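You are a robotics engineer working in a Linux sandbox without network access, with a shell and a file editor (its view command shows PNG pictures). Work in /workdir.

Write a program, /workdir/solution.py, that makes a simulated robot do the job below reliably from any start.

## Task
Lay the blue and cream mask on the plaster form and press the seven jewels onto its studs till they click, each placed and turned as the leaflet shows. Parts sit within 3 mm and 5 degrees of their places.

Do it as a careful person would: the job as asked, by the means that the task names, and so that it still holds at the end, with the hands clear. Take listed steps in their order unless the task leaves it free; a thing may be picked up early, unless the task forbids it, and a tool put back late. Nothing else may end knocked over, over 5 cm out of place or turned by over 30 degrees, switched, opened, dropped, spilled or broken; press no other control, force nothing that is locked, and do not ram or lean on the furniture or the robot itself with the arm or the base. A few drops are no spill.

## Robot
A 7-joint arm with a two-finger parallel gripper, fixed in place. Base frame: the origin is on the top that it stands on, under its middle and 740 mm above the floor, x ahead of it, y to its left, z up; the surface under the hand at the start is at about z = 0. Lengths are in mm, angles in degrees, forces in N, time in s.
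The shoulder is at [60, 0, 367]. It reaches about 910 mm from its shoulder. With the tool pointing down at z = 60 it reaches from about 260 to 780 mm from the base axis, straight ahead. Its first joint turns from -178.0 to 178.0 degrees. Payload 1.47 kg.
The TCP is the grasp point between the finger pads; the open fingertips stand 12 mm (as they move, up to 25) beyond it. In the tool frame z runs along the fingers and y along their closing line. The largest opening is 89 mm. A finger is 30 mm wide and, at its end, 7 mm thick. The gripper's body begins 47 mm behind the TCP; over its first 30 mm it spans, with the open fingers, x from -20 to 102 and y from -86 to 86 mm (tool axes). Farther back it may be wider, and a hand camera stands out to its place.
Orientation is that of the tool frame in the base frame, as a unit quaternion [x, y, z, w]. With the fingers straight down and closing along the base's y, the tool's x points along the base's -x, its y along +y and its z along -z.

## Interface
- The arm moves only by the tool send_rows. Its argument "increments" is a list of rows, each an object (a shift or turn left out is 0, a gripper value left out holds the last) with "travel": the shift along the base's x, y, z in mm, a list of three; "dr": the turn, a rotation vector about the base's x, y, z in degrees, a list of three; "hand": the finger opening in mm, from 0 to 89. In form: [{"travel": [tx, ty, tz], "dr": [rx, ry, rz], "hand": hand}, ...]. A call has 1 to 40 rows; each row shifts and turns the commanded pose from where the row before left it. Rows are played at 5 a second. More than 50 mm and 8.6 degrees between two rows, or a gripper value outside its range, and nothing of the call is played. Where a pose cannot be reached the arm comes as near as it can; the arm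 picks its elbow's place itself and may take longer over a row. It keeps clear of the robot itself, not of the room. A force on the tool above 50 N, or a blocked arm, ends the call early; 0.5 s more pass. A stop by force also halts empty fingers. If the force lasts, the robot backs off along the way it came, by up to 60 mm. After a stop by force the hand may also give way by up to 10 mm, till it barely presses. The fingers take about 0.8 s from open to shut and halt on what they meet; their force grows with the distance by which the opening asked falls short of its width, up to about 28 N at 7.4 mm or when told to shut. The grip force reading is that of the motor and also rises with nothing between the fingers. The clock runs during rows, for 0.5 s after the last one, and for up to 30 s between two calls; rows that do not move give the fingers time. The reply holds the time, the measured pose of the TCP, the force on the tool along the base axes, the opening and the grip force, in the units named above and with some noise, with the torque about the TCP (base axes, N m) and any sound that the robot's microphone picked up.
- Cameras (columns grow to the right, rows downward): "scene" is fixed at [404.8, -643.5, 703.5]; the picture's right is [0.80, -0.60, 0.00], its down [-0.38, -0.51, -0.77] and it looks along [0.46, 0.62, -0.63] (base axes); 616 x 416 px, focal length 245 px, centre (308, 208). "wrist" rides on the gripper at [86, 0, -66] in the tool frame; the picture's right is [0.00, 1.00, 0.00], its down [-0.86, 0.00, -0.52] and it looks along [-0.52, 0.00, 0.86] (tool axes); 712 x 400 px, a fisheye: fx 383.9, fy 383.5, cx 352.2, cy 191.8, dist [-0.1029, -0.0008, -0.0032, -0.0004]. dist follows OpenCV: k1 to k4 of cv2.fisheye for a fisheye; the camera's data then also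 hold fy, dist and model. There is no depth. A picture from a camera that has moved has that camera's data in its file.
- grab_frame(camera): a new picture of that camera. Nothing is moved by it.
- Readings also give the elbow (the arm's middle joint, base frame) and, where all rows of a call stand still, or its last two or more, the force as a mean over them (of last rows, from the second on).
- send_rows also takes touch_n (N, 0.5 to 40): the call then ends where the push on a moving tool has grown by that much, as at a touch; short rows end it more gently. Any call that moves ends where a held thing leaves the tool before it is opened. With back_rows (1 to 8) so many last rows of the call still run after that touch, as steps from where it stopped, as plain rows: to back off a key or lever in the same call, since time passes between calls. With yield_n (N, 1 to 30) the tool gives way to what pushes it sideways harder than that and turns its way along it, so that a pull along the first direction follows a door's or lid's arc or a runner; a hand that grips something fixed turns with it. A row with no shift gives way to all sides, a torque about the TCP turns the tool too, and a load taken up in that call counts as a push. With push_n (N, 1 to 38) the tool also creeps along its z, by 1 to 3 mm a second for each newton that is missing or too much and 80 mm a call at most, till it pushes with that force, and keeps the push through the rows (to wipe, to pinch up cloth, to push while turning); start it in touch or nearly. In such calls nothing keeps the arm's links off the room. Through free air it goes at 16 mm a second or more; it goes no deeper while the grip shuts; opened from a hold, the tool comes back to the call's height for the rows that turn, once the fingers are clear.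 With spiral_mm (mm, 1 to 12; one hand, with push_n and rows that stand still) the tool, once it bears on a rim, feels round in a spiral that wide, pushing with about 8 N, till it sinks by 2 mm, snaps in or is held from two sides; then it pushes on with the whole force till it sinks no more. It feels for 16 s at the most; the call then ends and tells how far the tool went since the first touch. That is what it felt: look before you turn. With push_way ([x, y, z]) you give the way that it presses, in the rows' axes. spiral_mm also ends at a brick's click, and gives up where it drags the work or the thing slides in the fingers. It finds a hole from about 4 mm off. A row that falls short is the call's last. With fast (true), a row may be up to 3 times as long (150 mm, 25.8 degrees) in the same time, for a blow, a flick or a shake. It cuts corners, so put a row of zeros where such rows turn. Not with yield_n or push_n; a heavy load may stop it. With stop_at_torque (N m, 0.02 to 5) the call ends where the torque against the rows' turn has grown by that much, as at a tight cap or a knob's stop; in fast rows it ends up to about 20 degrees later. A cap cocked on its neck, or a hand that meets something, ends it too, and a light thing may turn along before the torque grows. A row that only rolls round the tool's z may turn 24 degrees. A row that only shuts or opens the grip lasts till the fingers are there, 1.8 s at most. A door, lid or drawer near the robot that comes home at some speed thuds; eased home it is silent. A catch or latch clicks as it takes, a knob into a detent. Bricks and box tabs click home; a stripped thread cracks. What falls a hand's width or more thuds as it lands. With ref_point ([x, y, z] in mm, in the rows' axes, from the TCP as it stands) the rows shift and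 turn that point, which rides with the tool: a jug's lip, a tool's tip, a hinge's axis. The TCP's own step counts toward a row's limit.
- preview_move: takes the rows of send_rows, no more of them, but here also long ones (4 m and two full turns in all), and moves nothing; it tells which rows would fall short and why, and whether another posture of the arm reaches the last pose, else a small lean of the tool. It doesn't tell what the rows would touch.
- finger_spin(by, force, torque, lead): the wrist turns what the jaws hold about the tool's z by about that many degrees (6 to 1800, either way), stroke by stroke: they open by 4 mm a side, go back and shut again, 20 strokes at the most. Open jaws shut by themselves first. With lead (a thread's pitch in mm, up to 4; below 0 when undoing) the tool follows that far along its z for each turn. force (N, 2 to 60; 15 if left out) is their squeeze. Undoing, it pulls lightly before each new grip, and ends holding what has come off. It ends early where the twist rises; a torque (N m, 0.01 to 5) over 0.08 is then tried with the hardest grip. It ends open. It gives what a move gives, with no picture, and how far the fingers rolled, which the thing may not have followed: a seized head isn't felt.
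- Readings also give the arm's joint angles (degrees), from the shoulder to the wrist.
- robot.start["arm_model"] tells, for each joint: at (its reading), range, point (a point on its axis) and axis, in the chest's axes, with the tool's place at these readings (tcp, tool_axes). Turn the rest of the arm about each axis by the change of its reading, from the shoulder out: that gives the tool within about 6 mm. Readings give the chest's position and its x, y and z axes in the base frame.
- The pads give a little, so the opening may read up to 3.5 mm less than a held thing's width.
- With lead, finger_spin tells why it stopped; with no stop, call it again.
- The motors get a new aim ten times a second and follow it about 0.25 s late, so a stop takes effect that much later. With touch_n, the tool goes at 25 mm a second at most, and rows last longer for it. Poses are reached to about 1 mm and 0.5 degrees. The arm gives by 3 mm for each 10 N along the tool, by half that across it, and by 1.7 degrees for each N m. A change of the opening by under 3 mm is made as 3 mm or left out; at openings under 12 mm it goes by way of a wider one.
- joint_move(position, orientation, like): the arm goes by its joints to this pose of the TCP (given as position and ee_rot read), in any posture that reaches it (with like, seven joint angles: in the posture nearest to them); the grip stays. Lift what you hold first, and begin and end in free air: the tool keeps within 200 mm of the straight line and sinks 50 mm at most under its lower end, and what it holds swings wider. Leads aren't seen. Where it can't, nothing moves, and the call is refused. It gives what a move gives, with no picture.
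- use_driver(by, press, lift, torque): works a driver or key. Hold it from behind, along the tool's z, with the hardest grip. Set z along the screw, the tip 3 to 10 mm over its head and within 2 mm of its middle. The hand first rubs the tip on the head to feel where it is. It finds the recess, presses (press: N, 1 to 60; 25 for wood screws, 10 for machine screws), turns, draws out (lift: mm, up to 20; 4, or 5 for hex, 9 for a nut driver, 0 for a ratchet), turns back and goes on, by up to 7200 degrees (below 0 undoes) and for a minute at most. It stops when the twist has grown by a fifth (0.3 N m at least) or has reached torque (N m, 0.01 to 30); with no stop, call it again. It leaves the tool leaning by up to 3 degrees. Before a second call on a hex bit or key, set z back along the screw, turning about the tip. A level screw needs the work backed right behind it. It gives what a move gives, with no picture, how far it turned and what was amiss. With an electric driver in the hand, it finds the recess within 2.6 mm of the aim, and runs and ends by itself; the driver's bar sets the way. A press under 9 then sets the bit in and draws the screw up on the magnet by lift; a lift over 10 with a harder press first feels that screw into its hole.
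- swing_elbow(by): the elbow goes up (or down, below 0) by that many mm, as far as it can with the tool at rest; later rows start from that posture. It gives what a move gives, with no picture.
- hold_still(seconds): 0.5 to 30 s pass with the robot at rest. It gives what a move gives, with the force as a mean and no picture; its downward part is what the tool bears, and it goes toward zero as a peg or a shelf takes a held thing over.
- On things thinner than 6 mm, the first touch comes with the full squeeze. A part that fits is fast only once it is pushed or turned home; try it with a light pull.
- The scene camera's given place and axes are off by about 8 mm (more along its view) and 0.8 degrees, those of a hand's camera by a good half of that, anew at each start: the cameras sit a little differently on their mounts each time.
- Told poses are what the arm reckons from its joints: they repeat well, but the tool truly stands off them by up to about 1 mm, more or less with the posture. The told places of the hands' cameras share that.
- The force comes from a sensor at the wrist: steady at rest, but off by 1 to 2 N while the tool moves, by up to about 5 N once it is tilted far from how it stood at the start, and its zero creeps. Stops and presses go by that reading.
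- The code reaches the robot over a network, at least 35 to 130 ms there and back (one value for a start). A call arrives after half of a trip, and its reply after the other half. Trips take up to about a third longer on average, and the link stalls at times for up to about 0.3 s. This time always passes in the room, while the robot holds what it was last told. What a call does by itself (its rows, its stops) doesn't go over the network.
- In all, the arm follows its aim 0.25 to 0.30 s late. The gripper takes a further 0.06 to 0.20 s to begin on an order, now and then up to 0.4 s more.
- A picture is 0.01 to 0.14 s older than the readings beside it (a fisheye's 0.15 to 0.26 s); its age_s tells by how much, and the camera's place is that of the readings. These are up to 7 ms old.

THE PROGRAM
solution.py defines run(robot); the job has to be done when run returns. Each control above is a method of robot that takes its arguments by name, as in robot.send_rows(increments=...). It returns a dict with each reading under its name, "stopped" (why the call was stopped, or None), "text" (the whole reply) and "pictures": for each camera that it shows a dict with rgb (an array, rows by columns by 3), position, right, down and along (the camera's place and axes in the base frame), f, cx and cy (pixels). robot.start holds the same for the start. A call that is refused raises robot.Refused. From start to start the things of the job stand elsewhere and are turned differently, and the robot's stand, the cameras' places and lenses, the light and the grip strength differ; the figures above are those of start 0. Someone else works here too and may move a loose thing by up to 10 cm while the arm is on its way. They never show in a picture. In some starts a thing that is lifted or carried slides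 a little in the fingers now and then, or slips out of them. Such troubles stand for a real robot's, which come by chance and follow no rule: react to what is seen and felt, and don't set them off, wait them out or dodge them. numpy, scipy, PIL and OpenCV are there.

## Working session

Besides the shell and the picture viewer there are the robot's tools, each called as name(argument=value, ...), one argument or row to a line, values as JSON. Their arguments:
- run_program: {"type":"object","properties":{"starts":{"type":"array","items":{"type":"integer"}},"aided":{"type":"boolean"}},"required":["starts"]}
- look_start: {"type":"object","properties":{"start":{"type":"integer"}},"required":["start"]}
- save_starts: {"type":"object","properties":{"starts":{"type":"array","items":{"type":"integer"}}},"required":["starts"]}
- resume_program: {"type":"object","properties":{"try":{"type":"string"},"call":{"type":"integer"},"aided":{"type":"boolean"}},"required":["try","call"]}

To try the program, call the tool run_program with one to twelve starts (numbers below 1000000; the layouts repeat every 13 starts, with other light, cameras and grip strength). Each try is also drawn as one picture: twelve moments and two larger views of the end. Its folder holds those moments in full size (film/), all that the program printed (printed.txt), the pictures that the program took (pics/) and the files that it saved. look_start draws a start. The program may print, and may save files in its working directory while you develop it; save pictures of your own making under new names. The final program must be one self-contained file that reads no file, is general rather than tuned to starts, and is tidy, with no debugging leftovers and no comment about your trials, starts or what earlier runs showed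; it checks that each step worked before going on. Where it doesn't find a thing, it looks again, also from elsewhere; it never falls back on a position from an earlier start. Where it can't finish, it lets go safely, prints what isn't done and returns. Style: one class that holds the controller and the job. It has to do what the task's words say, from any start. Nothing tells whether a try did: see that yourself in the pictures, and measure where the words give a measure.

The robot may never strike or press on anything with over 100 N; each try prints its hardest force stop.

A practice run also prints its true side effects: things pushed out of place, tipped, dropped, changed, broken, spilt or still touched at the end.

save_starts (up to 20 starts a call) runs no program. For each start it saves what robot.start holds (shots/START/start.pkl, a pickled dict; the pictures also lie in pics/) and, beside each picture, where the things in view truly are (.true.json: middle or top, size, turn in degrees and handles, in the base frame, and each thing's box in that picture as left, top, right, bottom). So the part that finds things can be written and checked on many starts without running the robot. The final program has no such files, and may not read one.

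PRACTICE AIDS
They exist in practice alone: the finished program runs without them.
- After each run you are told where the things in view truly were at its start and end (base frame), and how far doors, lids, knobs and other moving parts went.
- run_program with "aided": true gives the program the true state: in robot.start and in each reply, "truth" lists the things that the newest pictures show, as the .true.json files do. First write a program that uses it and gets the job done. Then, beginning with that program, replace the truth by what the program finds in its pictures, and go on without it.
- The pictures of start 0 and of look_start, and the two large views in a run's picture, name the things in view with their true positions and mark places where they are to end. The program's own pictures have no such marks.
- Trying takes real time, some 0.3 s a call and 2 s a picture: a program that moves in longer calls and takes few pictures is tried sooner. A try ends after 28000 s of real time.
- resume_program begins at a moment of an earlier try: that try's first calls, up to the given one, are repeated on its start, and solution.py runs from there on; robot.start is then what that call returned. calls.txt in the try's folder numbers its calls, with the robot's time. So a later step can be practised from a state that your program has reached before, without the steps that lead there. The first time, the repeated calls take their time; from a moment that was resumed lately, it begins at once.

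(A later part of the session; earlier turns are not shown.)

```bash
cd /workdir && cat src/p0_head.py src/p1_init.py
```

```text
"""Lay the mask on the plaster form and press the seven jewels onto its studs.

Lengths are in mm, angles in degrees, forces in N. Poses are 4x4 matrices in the
base frame. The form's and the mask's frames have x along the arch, y toward the
brow and their origin under the middle. A jewel's frame has its origin in the
mouth of its socket and z toward the stone.
"""
from collections import namedtuple
from contextlib import suppress
from itertools import accumulate, islice
from types import SimpleNamespace

import cv2
import numpy as np
from scipy import ndimage
from scipy.interpolate import CubicSpline
from scipy.optimize import least_squares, minimize
from scipy.spatial.transform import Rotation

X, Y, Z = np.eye(3)

# The robot.
SHOULDER = np.array([60.0, 0.0, 0.0])
LENS = np.array([86.0, 0.0, -66.0])
SIGHT = np.array([-0.5173, 0.0, 0.8558])
STAND_PLATE = ((-135, -130, 62), (138, 208, 101))
STAND_POSTS = ((60, 0, 68, 420), (0, 0, 115, 65), (-115, 168, 45, 1200))
WIDE_OPEN, FINGER = 89.0, 7.0
OVERLOOK, HOVER, PACE = 470.0, 40.0, 35.0

# The board, the leaflet, the form and the mask.
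BOARD_HALF = np.array([400.0, 130.0])
BOARD_TOP = 9.0
LEAFLET_HALF, LEAFLET_TOP, LEAFLET_LEAN = 210.0, 265.0, 27.0
ARCH_RADIUS = 150.0
FORM_HALF = np.array([95.0, 53.0])
FORM_TOP = 46.0
FORM_EYE, EYE_HALF, EYE_SLANT, EYE_HEIGHT, NOSE_HEIGHT = np.array([39.0, -6.3]), (21.0, 10.0), 10.0, 8.0, 9.0
MASK_HALF, MASK_TOP, MASK_END = (95.0, 47.0), 35.4, 92.3
MASK_SEAT = np.array([0.0, 1.6, 13.7])
CHEEK, CHEEK_FREE = (52.0, -7.0), 80.3
BOSS_RADIUS, STUD_RADIUS, STUD_HEIGHT = 6.3, 2.0, 4.7
BOSSES = np.array([[0, 23, 36.3], [39, 18, 33.35], [-39, 18, 33.35], [77, 15, 20.5],
                   [-77, 15, 20.5], [54, -32, 30.0], [-54, -32, 30.0]])
# Right-hand edges of the gold lines: x, y, the side the gold is on, the colour beside it.
MASK_LINES = (
    ((2, 8, 15, 24, 40, 60, 76, 90), (41.5, 36.4, 32.4, 29.9, 28.8, 29.8, 32.6, 37.9), 1, "blue"),
    ((3, 10, 20, 32, 50, 70, 90), (-0.3, 4.7, 8.1, 9.5, 8.1, 3.4, -3.0), -1, "blue"),
    ((20, 30, 40, 52, 64, 75, 84, 90), (-34.4, -38.1, -42.6, -44.5, -41.6, -32.9, -20.9, -15.3), -1, "cream"),
    ((17, 24, 33, 43, 53, 61), (-7.4, -0.6, 3.8, 5.1, 3.2, -1.0), -1, "cream"),
    ((18, 26, 35, 45, 53, 61), (-15.7, -19.7, -21.2, -19.9, -16.1, -8.8), 1, "cream"))

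# The jewels: rings (share of the outline, height) of the gold cup and of the stone.
CUP_RINGS = ((1.0, 0.0), (1.0, 7.8), (0.92, 8.1))
STONE_RINGS = ((0.92, 8.1), (0.83, 10.6), (0.66, 12.6), (0.45, 14.0))
JEWEL_HEIGHT, JEWEL_MIDDLE = 14.0, np.array([0.0, 0.0, 6.0])
CUP_MIDDLE, RIM_HEIGHT, RIM_INSET, FRINGE = 4.0, 8.0, 0.45, 0.4
UPRIGHT, ROUGH = 12.0, 8.0
JEWEL_PLAY, STUD_PLAY = 12.0, 5.0
SWING, TIPS_OFF, OVERHANG = (-63.0, 38.0), 74.0, 2.8
# The track of a fingertip that tips a jewel over: the way ahead, and the share of its height.
TOPPLING = np.array([[-4, 0.58], [0, 0.58], [8.5, 0.89], [18, 0.91]])
PRESSES = (10, 19, 28, 38)
TOLERANCE = (3.0, 5.0)
SAME_AFTER = {"red": 360, "green": 180, "purple": 0, "orange": 90}
# The leaflet's steps: which jewel goes on which boss, with its axes along the mask's.
LEAFLET = (("red", 0), ("green", 1), ("green", 2), ("purple", 3), ("purple", 4),
           ("orange", 5), ("orange", 6))

# How a thing is held: the opening before, its width, the opening asked, the readings that mean it is held.
Hold = namedtuple("Hold", "wide width shut least most")
CHEEK_HOLD, STUD_HOLD = Hold(WIDE_OPEN, 77.5, 73.5, 74.5, 81.0), Hold(16.0, 4.0, 0.0, 2.5, 14.0)

# How firmly a fit holds on to its guess: pixels for each mm of shift and degree of turn.
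LOOSE = np.full(6, 0.01)
LEVEL = np.array([0.01, 0.01, 1.0, 1.0, 1.0, 0.01])
MOUNT_FIRM = np.array([0.1, 0.1, 0.05, 0.8, 0.8, 0.8])

# Each colour is a run of tints (log red/green, log blue/green), with the plaster as white.
BOARD_TINT = np.array([-0.11, 0.0, 0.03])
TINTS = {"board": ((-0.12, 0.04), (-0.1, -0.02)), "pale": ((0.0, 0.0), (0.02, -0.05)),
         "wood": ((0.08, -0.15), (0.2, -0.36)), "blue": ((-0.18, 0.32), (-0.7, 0.75)),
         "gold": ((0.16, -0.62), (0.3, -1.3)), "orange": ((0.44, -0.6), (0.52, -2.0)),
         "red": ((0.55, 0.0), (2.0, 1.0)), "green": ((-0.4, -0.3), (-2.0, -0.5)),
         "purple": ((0.24, 0.36), (1.0, 1.5))}


class Unfinished(Exception):
    """A step that cannot be done."""


def unit(v):
    v = np.asarray(v, float)
    return v / (np.linalg.norm(v, axis=-1, keepdims=True) + 1e-12)


def turn(axis, degrees):
    """Rotation matrix, or a stack of them, about an axis."""
    return Rotation.from_rotvec(unit(axis) * np.radians(degrees)[..., None]).as_matrix()


def turn_vector(matrix):
    return np.degrees(Rotation.from_matrix(matrix).as_rotvec())


def frame(rotation=np.eye(3), origin=(0, 0, 0)):
    rotation, origin = np.asarray(rotation, float), np.asarray(origin, float)
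    pose = np.zeros(np.broadcast_shapes(rotation.shape[:-2], origin.shape[:-1]) + (4, 4))
    pose[..., :3, :3], pose[..., :3, 3], pose[..., 3, 3] = rotation, origin, 1
    return pose


def inverse(pose):
    return np.linalg.inv(pose)


def place(pose, points):
    """Points of a frame (or of each of a stack of frames) in the frame above it."""
    points = np.asarray(points, float)
    if pose.ndim == 2 or points.ndim == 1:
        return (points @ np.swapaxes(pose[..., :3, :3], -1, -2)) + pose[..., :3, 3]
    return points @ np.swapaxes(pose[..., :3, :3], -1, -2) + pose[..., None, :3, 3]


def shifted(pose, shift):
    return frame(pose[..., :3, :3], pose[..., :3, 3] + shift)


def nudged(pose, step, pivot=(0, 0, 0)):
    """The pose after a shift and a turn (six numbers, base axes) about its point pivot."""
    step = np.asarray(step, float)
    rotation = Rotation.from_rotvec(np.radians(step[..., 3:])).as_matrix() @ pose[:3, :3]
    return frame(rotation, place(pose, pivot) + step[..., :3] - rotation @ np.asarray(pivot, float))


def levelled(pose, height):
    """The pose set level at a height."""
    return frame(turn(Z, azimuth(pose[:3, 0])), [*pose[:2, 3], height])


def gap_between(a, b):
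    """Distance and angle between two poses."""
    return (np.linalg.norm(a[:3, 3] - b[:3, 3]),
            np.linalg.norm(turn_vector(a[:3, :3] @ b[:3, :3].T)))


def azimuth(v):
    return np.degrees(np.arctan2(v[..., 1], v[..., 0]))


def tilt_of(pose):
    return np.degrees(np.arccos(np.clip(pose[..., 2, 2], -1, 1)))


def wrapped(degrees, period=360):
    return (degrees + period / 2) % period - period / 2


def hand_turn(heading, dip=0.0):
    """Fingers down with the camera toward heading; dip lowers the camera's side."""
    heading, dip = np.broadcast_arrays(np.asarray(heading, float), np.asarray(dip, float))
    return turn(Z, heading) @ np.diag([1.0, -1.0, -1.0]) @ turn(Y, -dip)


def lattice(*axes):
    return np.stack(np.meshgrid(*axes, indexing="ij"), -1).reshape(-1, len(axes)).astype(float)


def box_distance(points, low, high):
    beyond = np.maximum(np.subtract(low, points), points - np.asarray(high))
    return np.linalg.norm(np.maximum(beyond, 0), axis=-1) + np.minimum(beyond.max(-1), 0)


def arch(x):
    return np.sqrt(ARCH_RADIUS ** 2 - np.minimum(np.square(x), 1e4)) - ARCH_RADIUS


def form_distance(points):
    """Distance from points of the form's frame to the form, its eyes and its nose."""
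    x, y, z = np.abs(points[..., 0]), points[..., 1], points[..., 2]
    above = z - FORM_TOP - arch(x)
    u, v = np.moveaxis((np.stack([x, y], -1) - FORM_EYE) @ turn(Z, EYE_SLANT)[:2, :2], -1, 0)
    eyes = (np.abs(v) - EYE_HALF[1] * (1 - (u / EYE_HALF[0]) ** 2)) / np.hypot(1, u / EYE_HALF[0])
    return np.min([np.max([x - FORM_HALF[0], np.abs(y) - FORM_HALF[1], above], 0), np.maximum(eyes, above - EYE_HEIGHT),
                   np.max([x - 10, np.abs(y + 26) - 27, above - NOSE_HEIGHT], 0)], 0)


def mask_distance(points, jewels):
    """Distance from points of the mask's frame to the mask, its nose, its bosses and its jewels."""
    x, y, z = np.abs(points[..., 0]), points[..., 1], points[..., 2]
    above = z - MASK_TOP - arch(x)
    parts = [np.max([x - MASK_HALF[0], np.abs(y) - MASK_HALF[1], above], 0),
             np.max([x - 12, np.abs(y + 18) - 18, above - NOSE_HEIGHT], 0)]
    for boss in BOSSES[BOSSES[:, 0] >= 0]:
        aside = np.hypot(x - boss[0], y - boss[1])
        parts += [np.maximum(aside - BOSS_RADIUS, z - boss[2]), np.maximum(aside - STUD_RADIUS, z - boss[2] - STUD_HEIGHT)]
    return np.min(parts + [jewel_distance(points - BOSSES[boss], kind) - 0.5 for boss, kind in jewels.items()], 0)


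def jewel_distance(points, kind):
    """Distance from points of a jewel's frame to the prism round it."""
    ways = turn(Z, np.arange(0, 360, 22.5))[:, :2, 0].T
    aside = (points[..., :2] @ ways - (outline(kind) @ ways).max(0)).max(-1)
    return np.maximum(aside, np.abs(points[..., 2] - JEWEL_HEIGHT / 2) - JEWEL_HEIGHT / 2)


def fingertip(opening):
    """How far the fingertips stand beyond the TCP; they swing on 55 mm links."""
    return np.sqrt(55 ** 2 - (opening / 2 - 9) ** 2) - 30


def hand_shape(opening):
    """Points on the hand in the tool frame, and the room each of them needs."""
    half, tip, spread = opening / 2, fingertip(opening), 0.37 * (opening - 30)
    pads = lattice(np.linspace(-15, 15, 7), (half, half + FINGER), tip - np.array([0, 5, 10, 18, 28]))
    ribs = lattice((-9, 0, 9), (half + 11,), tip - np.array([16, 26]))
    links = np.vstack([lattice((-15, 15), (y,), (z,)) for y, z in np.linspace(
        (half + 18, tip - 38), (62 + spread, -50 - spread), 4)])
    body = np.vstack([lattice((back, 0, front), np.linspace(-side, side, 5), (z,)) for z, back, front, side in (
        (-47, -22, 30, 50), (-80, -28, 33, 50), (-115, -33, 36, 48), (-155, -38, 38, 55),
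        (-200, -38, 38, 38), (-250, -42, 42, 42))])
    fittings = np.vstack([lattice((-55,), (-17, 17), (-76, -98, -120)),
                          lattice((70, 86, 102), (-16, 16), (-58, -80, -100))])
    fingers = np.vstack([pads, ribs, links])
    room = np.r_[np.zeros(len(pads)), np.ones(len(ribs)), np.full(len(links), 3.0)]
    return (np.vstack([fingers, fingers * [1, -1, 1], body, fittings]),
            np.r_[room, room, np.full(len(body) + len(fittings), 6.0)])


def finer(ring, spacing):
    """A closed line with points put in between its corners."""
    return np.vstack([np.linspace(a, b, int(np.linalg.norm(b - a) / spacing + 0.5) or 1, endpoint=False)
                      for a, b in zip(ring, np.roll(ring, -1, 0))])


def outward(ring):
    """The normals of an anticlockwise closed line."""
    return unit(np.roll(ring, -1, 0) - np.roll(ring, 1, 0))[:, ::-1] * [1, -1]


def outline(kind):
    """A jewel's outline from above, anticlockwise."""
    if kind == "orange":
        corner = np.array([[8, 5.5], [5.5, 8]])
        return np.vstack([corner, corner[::-1] * [-1, 1], -corner, corner[::-1] * [1, -1]])
    if kind == "green":
        along = np.linspace(1, -1, 15)[:-1]
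        side = np.c_[14 * along, 8.5 * (1 - along ** 2)]
        return np.vstack([side, -side])
    if kind == "red":
        start = np.arccos(10.5 / 19.5)
        angles = np.pi / 2 + np.linspace(start, 2 * np.pi - start, 19)
        return np.vstack([[0, 19.5], 10.5 * np.c_[np.cos(angles), np.sin(angles)]]) - [0, 1.4]
    angles = np.radians(np.arange(0, 360, 15))
    return 9.5 * np.c_[np.cos(angles), np.sin(angles)]


def pinches(kind):
    """For hand headings round a jewel: the width held, the middle of the contacts and their skew."""
    headings, edge = np.arange(0, 360, 7.5), outline(kind)
    along = edge @ turn(Z, headings)[:, :2, 1].T
    near, far = (weights.T @ edge / weights.sum(0)[:, None] for weights in (np.exp(4 * along), np.exp(-4 * along)))
    return headings, np.ptp(along, axis=0), (near + far) / 2, np.abs(wrapped(azimuth(near - far) - headings - 90))


def pinch_poses(rotations, contacts, widths, aside, depth):
    """Tool poses whose pads meet the contacts that far aside of their middle and behind their tips."""
    on_pad = np.c_[aside, 0 * aside, fingertip(widths) - depth]
    return frame(rotations, contacts - np.einsum("nij,nj->ni", rotations, on_pad))


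def cheek_grasps():
    """Grasps across the mask's cheeks in its own frame, the squarest first."""
    pitch, side, heading = lattice((0, -10, 10, -20, 20, -30, 30), (-1, 1), (0, 180)).T
    dip = np.degrees(np.arcsin(CHEEK[0] / ARCH_RADIUS)) * side * np.cos(np.radians(heading)) + pitch
    contacts = np.c_[side * CHEEK[0], 0 * side + CHEEK[1], 0 * side + MASK_TOP + arch(CHEEK[0])]
    return pinch_poses(hand_turn(heading, dip), contacts, 0 * side + CHEEK_HOLD.width, 0 * side, 7.0)


def stud_grasps():
    """Grasps of the mask's middle stud in its own frame."""
    return frame(hand_turn(np.arange(0, 360, 30)), BOSSES[0] + (1.0 + fingertip(STUD_HOLD.width)) * Z)


def jewel_hold(width, doubt):
    return Hold(width + JEWEL_PLAY, width, 0.0, width - doubt, width + doubt)


def jewel_corners(kind):
    edge = outline(kind)
    return np.vstack([np.c_[edge * share, np.full(len(edge), z)] for share, z in CUP_RINGS + STONE_RINGS[1:]])


def jewel_skin(kind, spacing):
    """Patches of a jewel, less its blurred fringe: their middles, their areas as vectors, and which are stone."""
    edge = finer(outline(kind), spacing)
    edge -= FRINGE * outward(edge)
    profile = np.array([(0.3, 0.0), *CUP_RINGS, *STONE_RINGS[1:], (0.0, JEWEL_HEIGHT)])
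    profile[:, 1] = np.clip(profile[:, 1], FRINGE, JEWEL_HEIGHT - FRINGE)
    rings = np.vstack([np.linspace(a, b, int(np.hypot(*(b - a) * [9, 1]) / spacing) + 1, endpoint=False)
                       for a, b in zip(profile, profile[1:])] + [profile[-1]])
    net = np.array([np.c_[edge * share, np.full(len(edge), z)] for share, z in rings])
    onward = np.roll(net, -1, 1)
    middles = ((net + onward)[1:] + (net + onward)[:-1]).reshape(-1, 3) / 4
    areas = np.cross(onward[1:] - net[:-1], net[1:] - onward[:-1]).reshape(-1, 3) / 2
    return middles, areas, middles[:, 2] > CUP_RINGS[-1][1]


def letting_go_cost(tilt, fall, at_edge):
    """How bad it is to let a jewel go at that tilt and that high, on the flat or at the board's edge."""
    flat = np.interp(tilt, (0, 35, 55, 95, 105), (0, 1, 9, 9, 20))
    return np.where(at_edge, 3 + np.abs(tilt - TIPS_OFF) / 4, flat) + np.maximum(fall, 0) / 3


def sample(image, pixels):
    """An image's values between its pixels; 0 outside it."""
    pixels = np.asarray(pixels, np.float32)
    flat = pixels.reshape(-1, 2)
    flat = np.resize(flat, (len(flat) // 1000 + 1, 1000, 2))
    values = cv2.remap(image, flat, None, cv2.INTER_LINEAR).reshape(-1, *image.shape[2:])
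    return values[:pixels.size // 2].reshape(pixels.shape[:-1] + image.shape[2:])


def floor_grid(pose, half, cell):
    """Rows and columns of points on the table, along a pose's axes."""
    x, y = np.meshgrid(*(np.arange(-reach, reach + 1, cell) for reach in half))
    return place(levelled(pose, 0), np.stack([x, y, 0 * x], -1))


def best_spot(layers, floor, stencil, radius, yaws):
    """The level pose where a stencil fits the layers best, and its score in square mm."""
    across, down = floor[0, 1] - floor[0, 0], floor[1, 0] - floor[0, 0]
    cell = np.linalg.norm(across)
    steps = np.arange(-int(radius / cell), int(radius / cell) + 1)
    offsets = steps[None, :, None] * across + steps[:, None, None] * down
    best = (None, -np.inf)
    for yaw in yaws:
        x, y, _ = np.moveaxis(offsets @ turn(Z, yaw), -1, 0)
        score = sum(cv2.filter2D(layer, -1, np.float32(kernel), borderType=cv2.BORDER_CONSTANT)
                    for layer, kernel in zip(layers, stencil(x, y))) * cell ** 2
        if score.max() > best[1]:
            best = (frame(turn(Z, yaw), floor[np.unravel_index(score.argmax(), score.shape)]), score.max())
    return best


def colour_chart():
    """How much each tint from -2 to 2, in steps of 0.02, belongs to each colour."""
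    steps = np.linspace(-2, 2, 201)
    tints, away = np.stack(np.meshgrid(steps, steps), -1), []
    for first, last in np.array(list(TINTS.values())):
        along = np.clip((tints - first) @ (last - first) / np.sum((last - first) ** 2), 0, 1)
        away.append(np.linalg.norm(tints - first - along[..., None] * (last - first), axis=-1))
    share = np.exp(-np.array(away) / (0.015 + 0.04 * np.minimum(np.linalg.norm(tints, axis=-1), 0.7)))
    return dict(zip(TINTS, np.float32(share / share.sum(0))))


def silhouette(corners, eye, spacing):
    """Points along the outline of a convex body as seen from eye, and their ways onward."""
    sight = corners - eye
    ahead = unit(sight.mean(0))
    right = unit(np.cross(ahead, [0.3, 0.9, 0.1]))
    flat = np.c_[sight @ right, sight @ np.cross(ahead, right)] / (sight @ ahead)[:, None]
    ring = corners[cv2.convexHull(np.float32(1000 * flat), returnPoints=False)[:, 0]]
    sides = np.roll(ring, -1, 0) - ring
    ends = np.cumsum(np.linalg.norm(sides, axis=1))
    marks = np.arange(spacing / 2, ends[-1], spacing)
    side = np.searchsorted(ends, marks)
    return ring[side] + sides[side] - unit(sides[side]) * (ends[side] - marks)[:, None], sides[side]


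def form_edges(eye):
    corners = lattice(np.linspace(-1, 1, 39) * FORM_HALF[0], (-FORM_HALF[1], FORM_HALF[1]), (0, 1))
    corners[:, 2] *= FORM_TOP + arch(corners[:, 0])
    return (*silhouette(corners, eye, 3.0), None)


def board_edges(eye):
    corners = lattice(*(np.array([-half, half]) for half in BOARD_HALF), (BOARD_TOP,))
    return (*silhouette(corners, eye, 10.0), None)


def mask_corners():
    corners = lattice(np.linspace(-1, 1, 9) * MASK_HALF[0], (-MASK_HALF[1], 0, MASK_HALF[1]), (0,))
    return corners + (MASK_TOP - 4 + arch(corners[:, :1])) * Z


def mask_edges(eye):
    """The mask's gold edges that face the eye, each run with the gold on its left."""
    beside, runs = {"blue": (1.0, 0.0, -0.5), "cream": (0.2, 0.0, -1.0)}, []
    for xs, ys, side, colour in MASK_LINES:
        x, line = np.arange(xs[0], xs[-1] + 0.1, 2.0), CubicSpline(xs, ys)
        runs.append((np.c_[x, line(x), MASK_TOP + arch(x)], side * np.c_[x ** 0, line(x, 1), -x / ARCH_RADIUS], colour))
    y = np.arange(0, 27, 2.0)
    runs.append((np.c_[0 * y + MASK_END, y, 0 * y + MASK_TOP + arch(MASK_END)], np.outer(y ** 0, -Y), "blue"))
    runs += [(points * [-1, 1, 1], onward * [1, -1, -1], colour) for points, onward, colour in runs]
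    runs = [(points[shown], onward[shown], colour) for points, onward, colour in runs
            for shown in [(unit(eye - points) * unit(points * [1, 0, 0] + ARCH_RADIUS * Z)).sum(1) > 0.3]]
    spokes = turn(Z, np.arange(0, 360, 15.0)) @ X
    for boss in BOSSES:
        far = spokes[spokes @ unit((boss - eye) * [1, 1, 0]) > 0.1]
        runs.append((boss + BOSS_RADIUS * far, np.cross(Z, far), "blue" if boss[1] > 0 else "cream"))
    return (np.vstack([run[0] for run in runs]), np.vstack([run[1] for run in runs]),
            np.vstack([np.tile(beside[run[2]], (len(run[0]), 1)) for run in runs]))


class MaskJeweller:
    """Finds the parts with the hand camera, lays the mask and sets the jewels."""

    def __init__(self, robot):
        self.robot = robot
        model, chest = robot.start["arm_model"], np.array(robot.start["chest position"], float)
        self.arm = SimpleNamespace(
            zero=np.array(model["at"], float), points=np.array(model["point"]) + chest, axes=unit(model["axis"]),
            ranges=np.array(model["range"]), tool=frame(np.transpose(model["tool_axes"]), np.array(model["tcp"]) + chest))
        self.board = self.leaflet = self.form = self.mask = self.load = None
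        self.loose, self.set, self.misfits, self.laid, self.misses = [], {}, {}, False, 0
        self.mount, self.calibrated, self.white, self.overview = np.eye(4), False, None, []
        self.chart, self.clicked, self.asked = colour_chart(), False, WIDE_OPEN
        self.note(robot.start)
```

```bash
cd /workdir && cat src/p2_arm.py src/p3_camera.py
```

```text
    # ------------------------------------------------------------------ the arm's geometry

    def chain(self, joints):
        """Tool poses, joint points and joint axes for a stack of joint angles."""
        model = self.arm
        rotation, shift = np.tile(np.eye(3), (len(joints), 1, 1)), np.zeros((len(joints), 3))
        points, axes = [], []
        for angle, point, axis in zip((joints - model.zero).T, model.points, model.axes):
            points.append(rotation @ point + shift)
            axes.append(rotation @ axis)
            rotation = rotation @ turn(axis, angle)
            shift = points[-1] - rotation @ point
        return frame(rotation, shift) @ model.tool, np.stack(points, 1), np.stack(axes, 1)

    def correction(self, joints, poses, rest):
        """The least joint steps toward the poses, beside the steps in rest; and how far off the tool is."""
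        tool, points, axes = self.chain(joints)
        miss = np.c_[(poses[:, :3, 3] - tool[:, :3, 3]) / 300,
                     np.radians(turn_vector(poses[:, :3, :3] @ np.swapaxes(tool[:, :3, :3], 1, 2)))]
        slopes = np.concatenate([np.cross(axes, tool[:, None, :3, 3] - points) / 300, axes], 2)
        wanted = miss - np.einsum("nji,nj->ni", slopes, np.radians(rest))
        normal = np.swapaxes(slopes, 1, 2) @ slopes + 1e-3 * np.eye(6)
        step = rest + np.degrees(slopes @ np.linalg.solve(normal, wanted[..., None]))[..., 0]
        return step * np.minimum(1, 20 / (np.abs(step).max(1, keepdims=True) + 1e-9)), np.linalg.norm(miss, axis=1)

    def sweep(self, poses):
        """The joint angles that the arm, moving as little as it can, goes through along tool poses."""
        track = [self.joints[None]]
        for pose in poses:
            joints = track[-1]
            for _ in range(3):
                joints = joints + self.correction(joints, pose[None], 0 * joints)[0]
            track.append(joints)
        return np.vstack(track)

    def postures(self, poses):
        """Elbow-up joint angles for a stack of tool poses, and which of them can be taken."""
        joints = np.tile([0.0, 20, 0, 110, 0, 50, 0], (len(poses), 1))
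        joints[:, 0] = azimuth(poses[:, :3, 3] - 250 * poses[:, :3, 2] - SHOULDER)
        across = np.einsum("nij,ni->nj", self.chain(joints)[0][:, :3, :3], poses[:, :3, 0])
        joints[:, 6] = azimuth(across)
        for count in range(28):
            step, miss = self.correction(joints, poses, -joints * [0, 0, 0.4, 0, 0.15, 0, 0] * (count < 20))
            joints += step
            joints[:, :6] = np.clip(joints[:, :6], [-170, -100, -90, 22, -150, -80], [170, 110, 90, 176, 150, 150])
        joints[:, 6] = wrapped(joints[:, 6])
        return joints, (miss < 2e-3) & (np.abs(joints[:, 6]) < 163)

    # ------------------------------------------------------------------ room to move

    def distance(self, points, ignore=()):
        """Distance from points to the table and the known things on it."""
        reach = np.minimum(points[..., 2], box_distance(points, *STAND_PLATE) - 4)
        for x, y, radius, top in STAND_POSTS:
            aside = np.hypot(points[..., 0] - x, points[..., 1] - y) - radius
            reach = np.minimum(reach, np.maximum(aside, points[..., 2] - top))
        if self.board is not None:
            local = place(inverse(self.board), points)
            reach = np.minimum(reach, box_distance(local, (*-BOARD_HALF, -50), (*BOARD_HALF, BOARD_TOP)))
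        if self.leaflet is None:
            reach = np.minimum(reach, points[..., 2] - LEAFLET_TOP)
        else:
            x, y, z = np.moveaxis(place(inverse(self.leaflet.pose), points), -1, 0)
            lean = np.radians(LEAFLET_LEAN)
            front = z * np.sin(lean) - y * np.cos(lean)
            reach = np.minimum(reach, np.max([front, np.abs(x) - self.leaflet.half, z - LEAFLET_TOP - 10], 0) - 5)
        if self.form is not None:
            reach = np.minimum(reach, form_distance(place(inverse(self.form), points)))
        if self.mask is not None and "mask" not in ignore:
            reach = np.minimum(reach, mask_distance(place(inverse(self.mask), points), self.set))
        for jewel in self.loose:
            near = np.abs(points - jewel.pose[:3, 3]).max(-1) < 110
            if near.any() and not any(jewel is other for other in ignore):
                local = place(inverse(jewel.pose), points[near])
                reach[near] = np.minimum(reach[near], jewel_distance(local, jewel.kind or "red") - jewel.doubt)
        return reach

    def clearance(self, poses, opening, ignore=()):
        """Least spare room of the hand at each pose."""
        points, room = hand_shape(opening)
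        return (self.distance(place(poses, points), ignore) - room).min(-1)

    def arm_clearance(self, joints):
        """Least spare room of the forearm and the wrist in each posture."""
        _, pivots, axes = self.chain(joints)
        forearm = pivots[:, None, 5] - axes[:, None, 4] * np.array([0, 70, 140, 210, 280])[:, None]
        return self.distance(np.hstack([forearm, forearm[:, :3] + 55 * axes[:, None, 5]])).min(-1) - 58

    def workable(self, poses, opening, spare, ignore=()):
        """Which of the poses the arm can take with that much spare room."""
        joints, fine = self.postures(poses)
        return fine & (self.clearance(poses, opening, ignore) >= spare) & (self.arm_clearance(joints) >= 15)

    def room_to_reach(self, grasps, openings, spare, ignore=()):
        """Spare room of the hand on its way in to each grasp; -inf where there is too little or no reach."""
        room = np.full(len(grasps), np.inf)
        for back, opening in [(0, opening) for opening in openings] + [(back, max(openings)) for back in (12, 25)]:
            left = room >= spare
            room[left] = np.minimum(room[left], self.clearance(grasps[left] @ frame(origin=-back * Z), opening, ignore))
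        for back in (-3, HOVER):
            left = np.flatnonzero(room >= spare)
            if len(left):
                poses = grasps[left] @ frame(origin=-back * Z)
                room[left[~self.workable(poses, max(openings), spare + min(back, 4) - 1, ignore)]] = -np.inf
        return np.where(room >= spare, room, -np.inf)

    # ------------------------------------------------------------------ moving

    def note(self, reply):
        self.reply = reply
        self.tool = frame(Rotation.from_quat(reply["ee_rot"]).as_matrix(), reply["position"])
        self.joints = np.array(reply["joint angles"], float)
        self.opening = reply["gripper_width"]
        self.clicked |= any(word in str(reply.get("heard")) for word in ("snap", "click"))
        return reply

    def steps_through(self, poses, stride, swing=8.0):
        """Shifts and turns, none longer than a stride and a swing, from where the tool stands through the poses."""
        steps, last = [], self.tool
        for pose in poses:
            step = np.r_[pose[:3, 3] - last[:3, 3], turn_vector(pose[:3, :3] @ last[:3, :3].T)]
            count = int(np.ceil(max(np.linalg.norm(step[:3]) / stride, np.linalg.norm(step[3:]) / swing, 1e-9)))
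            steps += [step / count] * count
            last = pose
        return steps

    def rows_through(self, poses, stride, swing=8.0):
        return [{"travel": step[:3].tolist(), "dr": step[3:].tolist()} for step in self.steps_through(poses, stride, swing)]

    def play(self, rows, **options):
        """Send rows; false if they were stopped."""
        for first in range(0, len(rows), 40):
            if self.note(self.robot.send_rows(increments=rows[first:first + 40], **options))["stopped"]:
                return False
        return True

    def glide(self, pose, stride=20.0, **options):
        """Go straight to a pose; false if the move was stopped."""
        return self.play(self.rows_through([pose], stride), **options)

    def settle_at(self, pose):
        """Take out what is left of the way to a pose close by."""
        for _ in range(3):
            off, askew = gap_between(self.tool, pose)
            if off < 0.25 and askew < 0.25:
                break
            self.glide(pose, 5.0)

    def grip(self, opening):
        self.asked = float(opening)
        self.note(self.robot.send_rows(increments=[{"hand": self.asked}]))
        self.note(self.robot.hold_still(seconds=0.5))

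    def open_wide(self):
        """Take the fingers out of the camera's way, where there is room for that."""
        if self.opening < WIDE_OPEN - 3 and self.clearance(self.tool, WIDE_OPEN) > 3:
            self.grip(WIDE_OPEN)

    def route(self, goal, onward):
        """Tool poses along a way to the goal that is free for the hand, its load and the arm, or None."""
        ends = np.array([self.tool, goal])
        for height in (0, 110, 160, 220, 290, 350):
            raised = shifted(ends, np.maximum(height - ends[:, 2, 3], 0)[:, None] * Z)
            outward = (raised[:, :3, 3] - SHOULDER) * [1, 1, 0]
            span = np.linalg.norm(outward, axis=1, keepdims=True)
            if height > 200:
                raised = shifted(raised, unit(outward) * (np.clip(span, 300, 520) - span))
            (first, last), fine = self.postures(raised)
            if not fine[1]:
                continue
            if not fine[0]:
                first = self.joints
            probe = self.chain(np.linspace(first, last, 21))[0]
            steps = np.array([gap_between(a, b) for a, b in zip(probe, probe[1:])]).max(0) * 20
            path = self.chain(np.linspace(first, last, 2 + int(max(steps[0] / PACE, steps[1] / 7.8))))[0]
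            ramps = [shifted(end, np.linspace(0, 1, 9)[:, None] * (top - end)[:3, 3]) for end, top in zip(ends, raised)]
            at_ends, way = self.room_with_load(ends), [raised[0], *path[1:-1], raised[1], goal]
            if (all(self.room_with_load(ramp).min() >= min(here - 0.5, 4) for ramp, here in zip(ramps, at_ends))
                    and self.room_with_load(path).min() >= min(at_ends.min() - 0.5 if height == 0 else 12, 12)
                    and self.arm_follows(way + [shifted(goal, onward)])):
                return way
        return None

    def room_with_load(self, poses):
        spare = self.clearance(poses, self.opening)
        if self.load is not None:
            spare = np.minimum(spare, self.distance(place(poses, self.load)).min(-1))
        return spare

    def arm_follows(self, way):
        """Whether the arm, from its present posture, stays within its ranges and clear of things."""
        joints = self.sweep(list(accumulate(self.steps_through(way, PACE + 2, 8.4), nudged, initial=self.tool)))
        room = self.arm_clearance(joints)
        return (room.min() >= min(room[0] - 1, 8) and gap_between(self.chain(joints[-1:])[0][0], way[-1])[0] < 2
                and np.all((joints > self.arm.ranges[:, 0] + 1) & (joints < self.arm.ranges[:, 1] - 1)))

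    def travel(self, goals, onward=0 * Z, astray=130):
        """Go to the first of the goals that has a free way, with that shift after it; gives it, or None."""
        goals = np.reshape(goals, (-1, 4, 4))
        for again in (False, True):
            if again or self.elbow_astray() > astray:
                self.straighten()
            way = next(filter(None, (self.route(goal, onward) for goal in goals[:None if again else 2])), None)
            if way:
                if not self.play(self.rows_through(way, PACE + 2, 8.4)):
                    return None
                off, askew = gap_between(self.tool, way[-1])
                if off < 4 and askew < 2:
                    return way[-1]
        return None

    def elbow_astray(self):
        """How far the elbow stands from where the elbow-up posture would have it."""
        elbows = self.chain(np.array([self.joints, self.postures(self.tool[None])[0][0]]))[1][:, 3]
        return np.linalg.norm(elbows[0] - elbows[1])

    def straighten(self):
        """Bring the arm into its elbow-up posture, well above the table."""
        here = self.tool[:3, 3]
        outward = (here - SHOULDER) * [1, 1, 0]
        spot = SHOULDER + unit(outward) * np.clip(np.linalg.norm(outward), 330, 430) + max(here[2], 300) * Z
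        self.play(self.rows_through([shifted(self.tool, max(200 - here[2], 0) * Z),
                                     frame(self.tool[:3, :3], spot)], PACE))
        side = np.clip(wrapped(azimuth(self.tool[:3, 0]) - azimuth(outward)), -120, 120)
        for rise, share in lattice((0, 80), (1, 0.5, 0, -0.5, -1)):
            pose = frame(hand_turn(azimuth(outward) + share * side), spot + rise * Z)
            with suppress(self.robot.Refused):
                self.note(self.robot.joint_move(
                    position=pose[:3, 3].tolist(), orientation=Rotation.from_matrix(pose[:3, :3]).as_quat().tolist(),
                    like=self.postures(pose[None])[0][0].tolist()))
                return

    # ------------------------------------------------------------------ the hand camera

    def snap(self):
        self.note(self.robot.hold_still(seconds=0.5))
        return self.view_of(self.robot.grab_frame(camera="wrist")["pictures"]["wrist"])

    def view_of(self, shot):
        """A picture with its camera, and the pixels that are neither lens rim nor hand."""
        axes = Rotation.from_matrix(np.transpose([shot["right"], shot["down"], shot["along"]])).as_matrix()
        view = SimpleNamespace(
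            rgb=shot["rgb"].astype(np.float32), told=frame(axes, shot["position"]), dist=np.array(shot["dist"]),
            focus=np.array([shot["f"], shot["fy"]]), centre=np.array([shot["cx"], shot["cy"]]),
            tool=self.tool, colours={})
        view.light = (view.rgb / 255) ** 2.2
        rows, columns = np.indices(view.rgb.shape[:2])
        view.seen = (np.hypot(columns - view.centre[0], rows - view.centre[1]) < 0.86 * shot["f"]).astype(np.float32)
        view.seen[[0, -1]] = 0
        points = hand_shape(self.opening)[0]
        for side in (1, -1):
            finger = points[(side * points[:, 1] > 0) & (points[:, 2] > -45)]
            hull = cv2.convexHull(self.project(view, place(self.tool, finger)).astype(np.int32))
            cv2.fillConvexPoly(view.seen, hull, 0)
            cv2.polylines(view.seen, [hull], True, 0, 8 if self.calibrated else 50)
        return view

    def colour(self, view, name):
        """How much each pixel has that colour, from 0 to 1."""
        if name not in view.colours:
            level = cv2.GaussianBlur(view.rgb, (0, 0), 0.6) * np.float32(100 * np.exp(BOARD_TINT) / self.white)
            log = np.log(level + 6)
            spot = np.clip((log[..., [0, 2]] - log[..., 1:2] + 2) * 50, 0, 200)
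            lit = np.clip((level.max(-1) - 14) / 12, 0, 1)
            view.colours[name] = cv2.remap(self.chart[name], np.ascontiguousarray(spot), None, cv2.INTER_LINEAR) * lit
        return view.colours[name]

    def eye(self, view):
        return (view.told @ self.mount)[:3, 3]

    def project(self, view, points, mount=None):
        local = place(inverse(view.told @ (self.mount if mount is None else mount)), points)
        aside = np.hypot(local[..., 0], local[..., 1]) + 1e-9
        angle = np.minimum(np.arctan2(aside, local[..., 2]), 1.4)
        bent = angle * np.polyval([*view.dist[::-1], 1], angle ** 2)
        return view.centre + view.focus * local[..., :2] * (bent / aside)[..., None]

    def visible(self, view, points):
        """Which points are in the picture, hidden neither by the hand nor by the robot's stand."""
        clear, sight = sample(view.seen, self.project(view, points)) > 0.99, self.eye(view) - points
        for level in np.linspace(STAND_PLATE[0][2], STAND_PLATE[1][2], 3):
            crossing = points + sight * np.clip((level - points[..., 2:]) / sight[..., 2:], 0, 1)
            clear &= box_distance(crossing, *STAND_PLATE) > 6
        return clear

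    def from_above(self, views, images, points):
        """What the images show at the points, the nearest and steepest views first; 0 where unseen."""
        total, weights = 0, 0.002
        for view, image in zip(views, images):
            sight = self.eye(view) - points
            weight = self.visible(view, points) * (300 * sight[..., 2] / (sight ** 2).sum(-1)) ** 3
            total, weights = total + sample(image, self.project(view, points)) * weight, weights + weight
        return np.float32(total / weights)

    def layer(self, views, name, points):
        """1 where the points have that colour, -1 where they have another, 0 where unseen."""
        return self.from_above(views, [2 * self.colour(view, name) - 1 for view in views], points)

    def trace(self, view, image, points, onward, contrast, reach):
        """The nearest strong edges across the model's: their pixels, normals and strength."""
        pixels = self.project(view, points)
        along = unit(self.project(view, points + 0.1 * unit(onward)) - pixels)
        normal, blur = along[:, ::-1] * [1, -1], max(0.7, reach / 8)
        steps = np.arange(-reach - 3, reach + 3.1, 0.5)
        line = pixels[:, None] + steps[:, None] * normal[:, None]
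        profile = np.atleast_3d(np.mean([sample(image, line + side * along[:, None]) for side in (-1, 0, 1)], 0))
        slope = 5 * blur * ndimage.gaussian_filter1d(profile, 2 * blur, axis=1, order=1, mode="nearest")
        rise = np.linalg.norm(slope, axis=-1) if contrast is None else np.einsum("nsc,nc->ns", slope, contrast)
        rise = rise / np.sqrt(profile.mean((1, 2))[:, None] + 0.02)
        best = np.argmax((rise * np.exp(-0.5 * (steps / reach) ** 2))[:, 3:-3], 1) + 3
        best += np.argmax(np.take_along_axis(rise, best[:, None] + np.arange(-2, 3), 1), 1) - 2
        before, peak, after = np.take_along_axis(rise, best[:, None] + np.arange(-1, 2), 1).T
        offset = steps[best] + 0.25 * np.clip((after - before) / (2 * peak - before - after + 1e-9), -2, 2)
        return pixels + offset[:, None] * normal, normal, peak * (peak >= np.maximum(before, after))

    def fit(self, views, pose, edges, reaches, firm=LOOSE, colour=None, calibrate=False):
        """Fit a model's edges to the pictures. Gives the pose and the share of edges that agree."""
        step = np.zeros(12 if calibrate else 6)
        held, mount = np.r_[firm, MOUNT_FIRM][:len(step)], self.mount

        def state(step):
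            return nudged(pose, step[:6]), nudged(mount, step[6:]) if calibrate else mount

        def misses(step):
            moved, camera = state(step)
            return np.concatenate([((self.project(view, place(moved, local), camera) - pixels) * normal).sum(1)
                                   for view, local, pixels, normal in marks])

        def softened(step, scale):
            miss = misses(step)
            return np.r_[np.sign(miss) * scale * np.sqrt(np.log1p((miss / scale) ** 2)), step * held]

        for reach in reaches:
            moved, marks, expected = state(step)[0], [], 0
            for view in views:
                local, onward, contrast = edges(place(inverse(moved), self.eye(view)))
                points, image = place(moved, local), view.light
                if colour:
                    image, contrast = self.colour(view, colour), -np.ones((len(local), 1))
                pixels, normal, strength = self.trace(view, image, points, onward @ moved[:3, :3].T, contrast, reach)
                shown = self.visible(view, points)
                keep = shown & (strength > (0.3 if colour else 0.05))
                marks.append((view, local[keep], pixels[keep], normal[keep]))
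                expected += shown.sum()
            step = least_squares(softened, step, args=(max(0.5, reach / 4),), max_nfev=12).x
            self.mount = state(step)[1]
        return state(step)[0], np.sum(np.abs(misses(step)) < 1) / max(expected, 40)

    def viewpoints(self, target, distance, width):
        """Workable tool poses that show the target from that far, and how much of it each shows."""
        side, slant = lattice(np.arange(-150, 151, 30), (-35, -18, 0, 18, 35)).T
        rotation = hand_turn(azimuth(target - SHOULDER) + side, slant - 31.15)
        poses = frame(rotation, target - rotation @ (LENS + distance * SIGHT))
        poses = poses[self.workable(poses, self.opening, 14) & (self.room_with_load(poses) >= 14)]
        ends = target + width * np.array([0 * X, X, -X, Y, -Y])[:, None]
        sight = place(poses, LENS)[:, None, None] - ends
        lines = ends + unit(sight) * np.linspace(50, distance, 10)[:, None]
        return poses, (self.distance(lines).min(-1) > 0).mean(-1)

    def look(self, target, distance, width=10, others=()):
        """A picture of the target: from above, or from as unlike the other views as may be."""
        for farther in (1, 1.3, 1.7):
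            poses, shown = self.viewpoints(target, distance * farther, width)
            if not np.any(shown > 0.5):
                continue
            sights = poses[:, :3, :3] @ SIGHT
            swing = np.linalg.norm(turn_vector(poses[:, :3, :3] @ self.tool[:3, :3].T), axis=1)
            merit = -np.degrees(np.arccos(np.clip(-sights[:, 2], -1, 1)))
            if others:
                merit = np.min([60 * np.linalg.norm(sights - other.told[:3, 2], axis=1)
                                + 12 * np.linalg.norm(poses[:, :3, 1] - other.told[:3, 0], axis=1)
                                for other in others], 0)
            flatness = np.maximum(145 - tilt_of(poses), 0)
            if self.travel(poses[np.argsort(0.12 * swing + 0.8 * flatness - merit - 200 * shown)][:6]) is not None:
                return self.snap()
        return None

    def views_of(self, target, distance, width, count, views=()):
        views = list(views)
        for _ in range(count - len(views)):
            view = self.look(target, distance, width, views)
            views += [view] if view is not None else []
        return views
```

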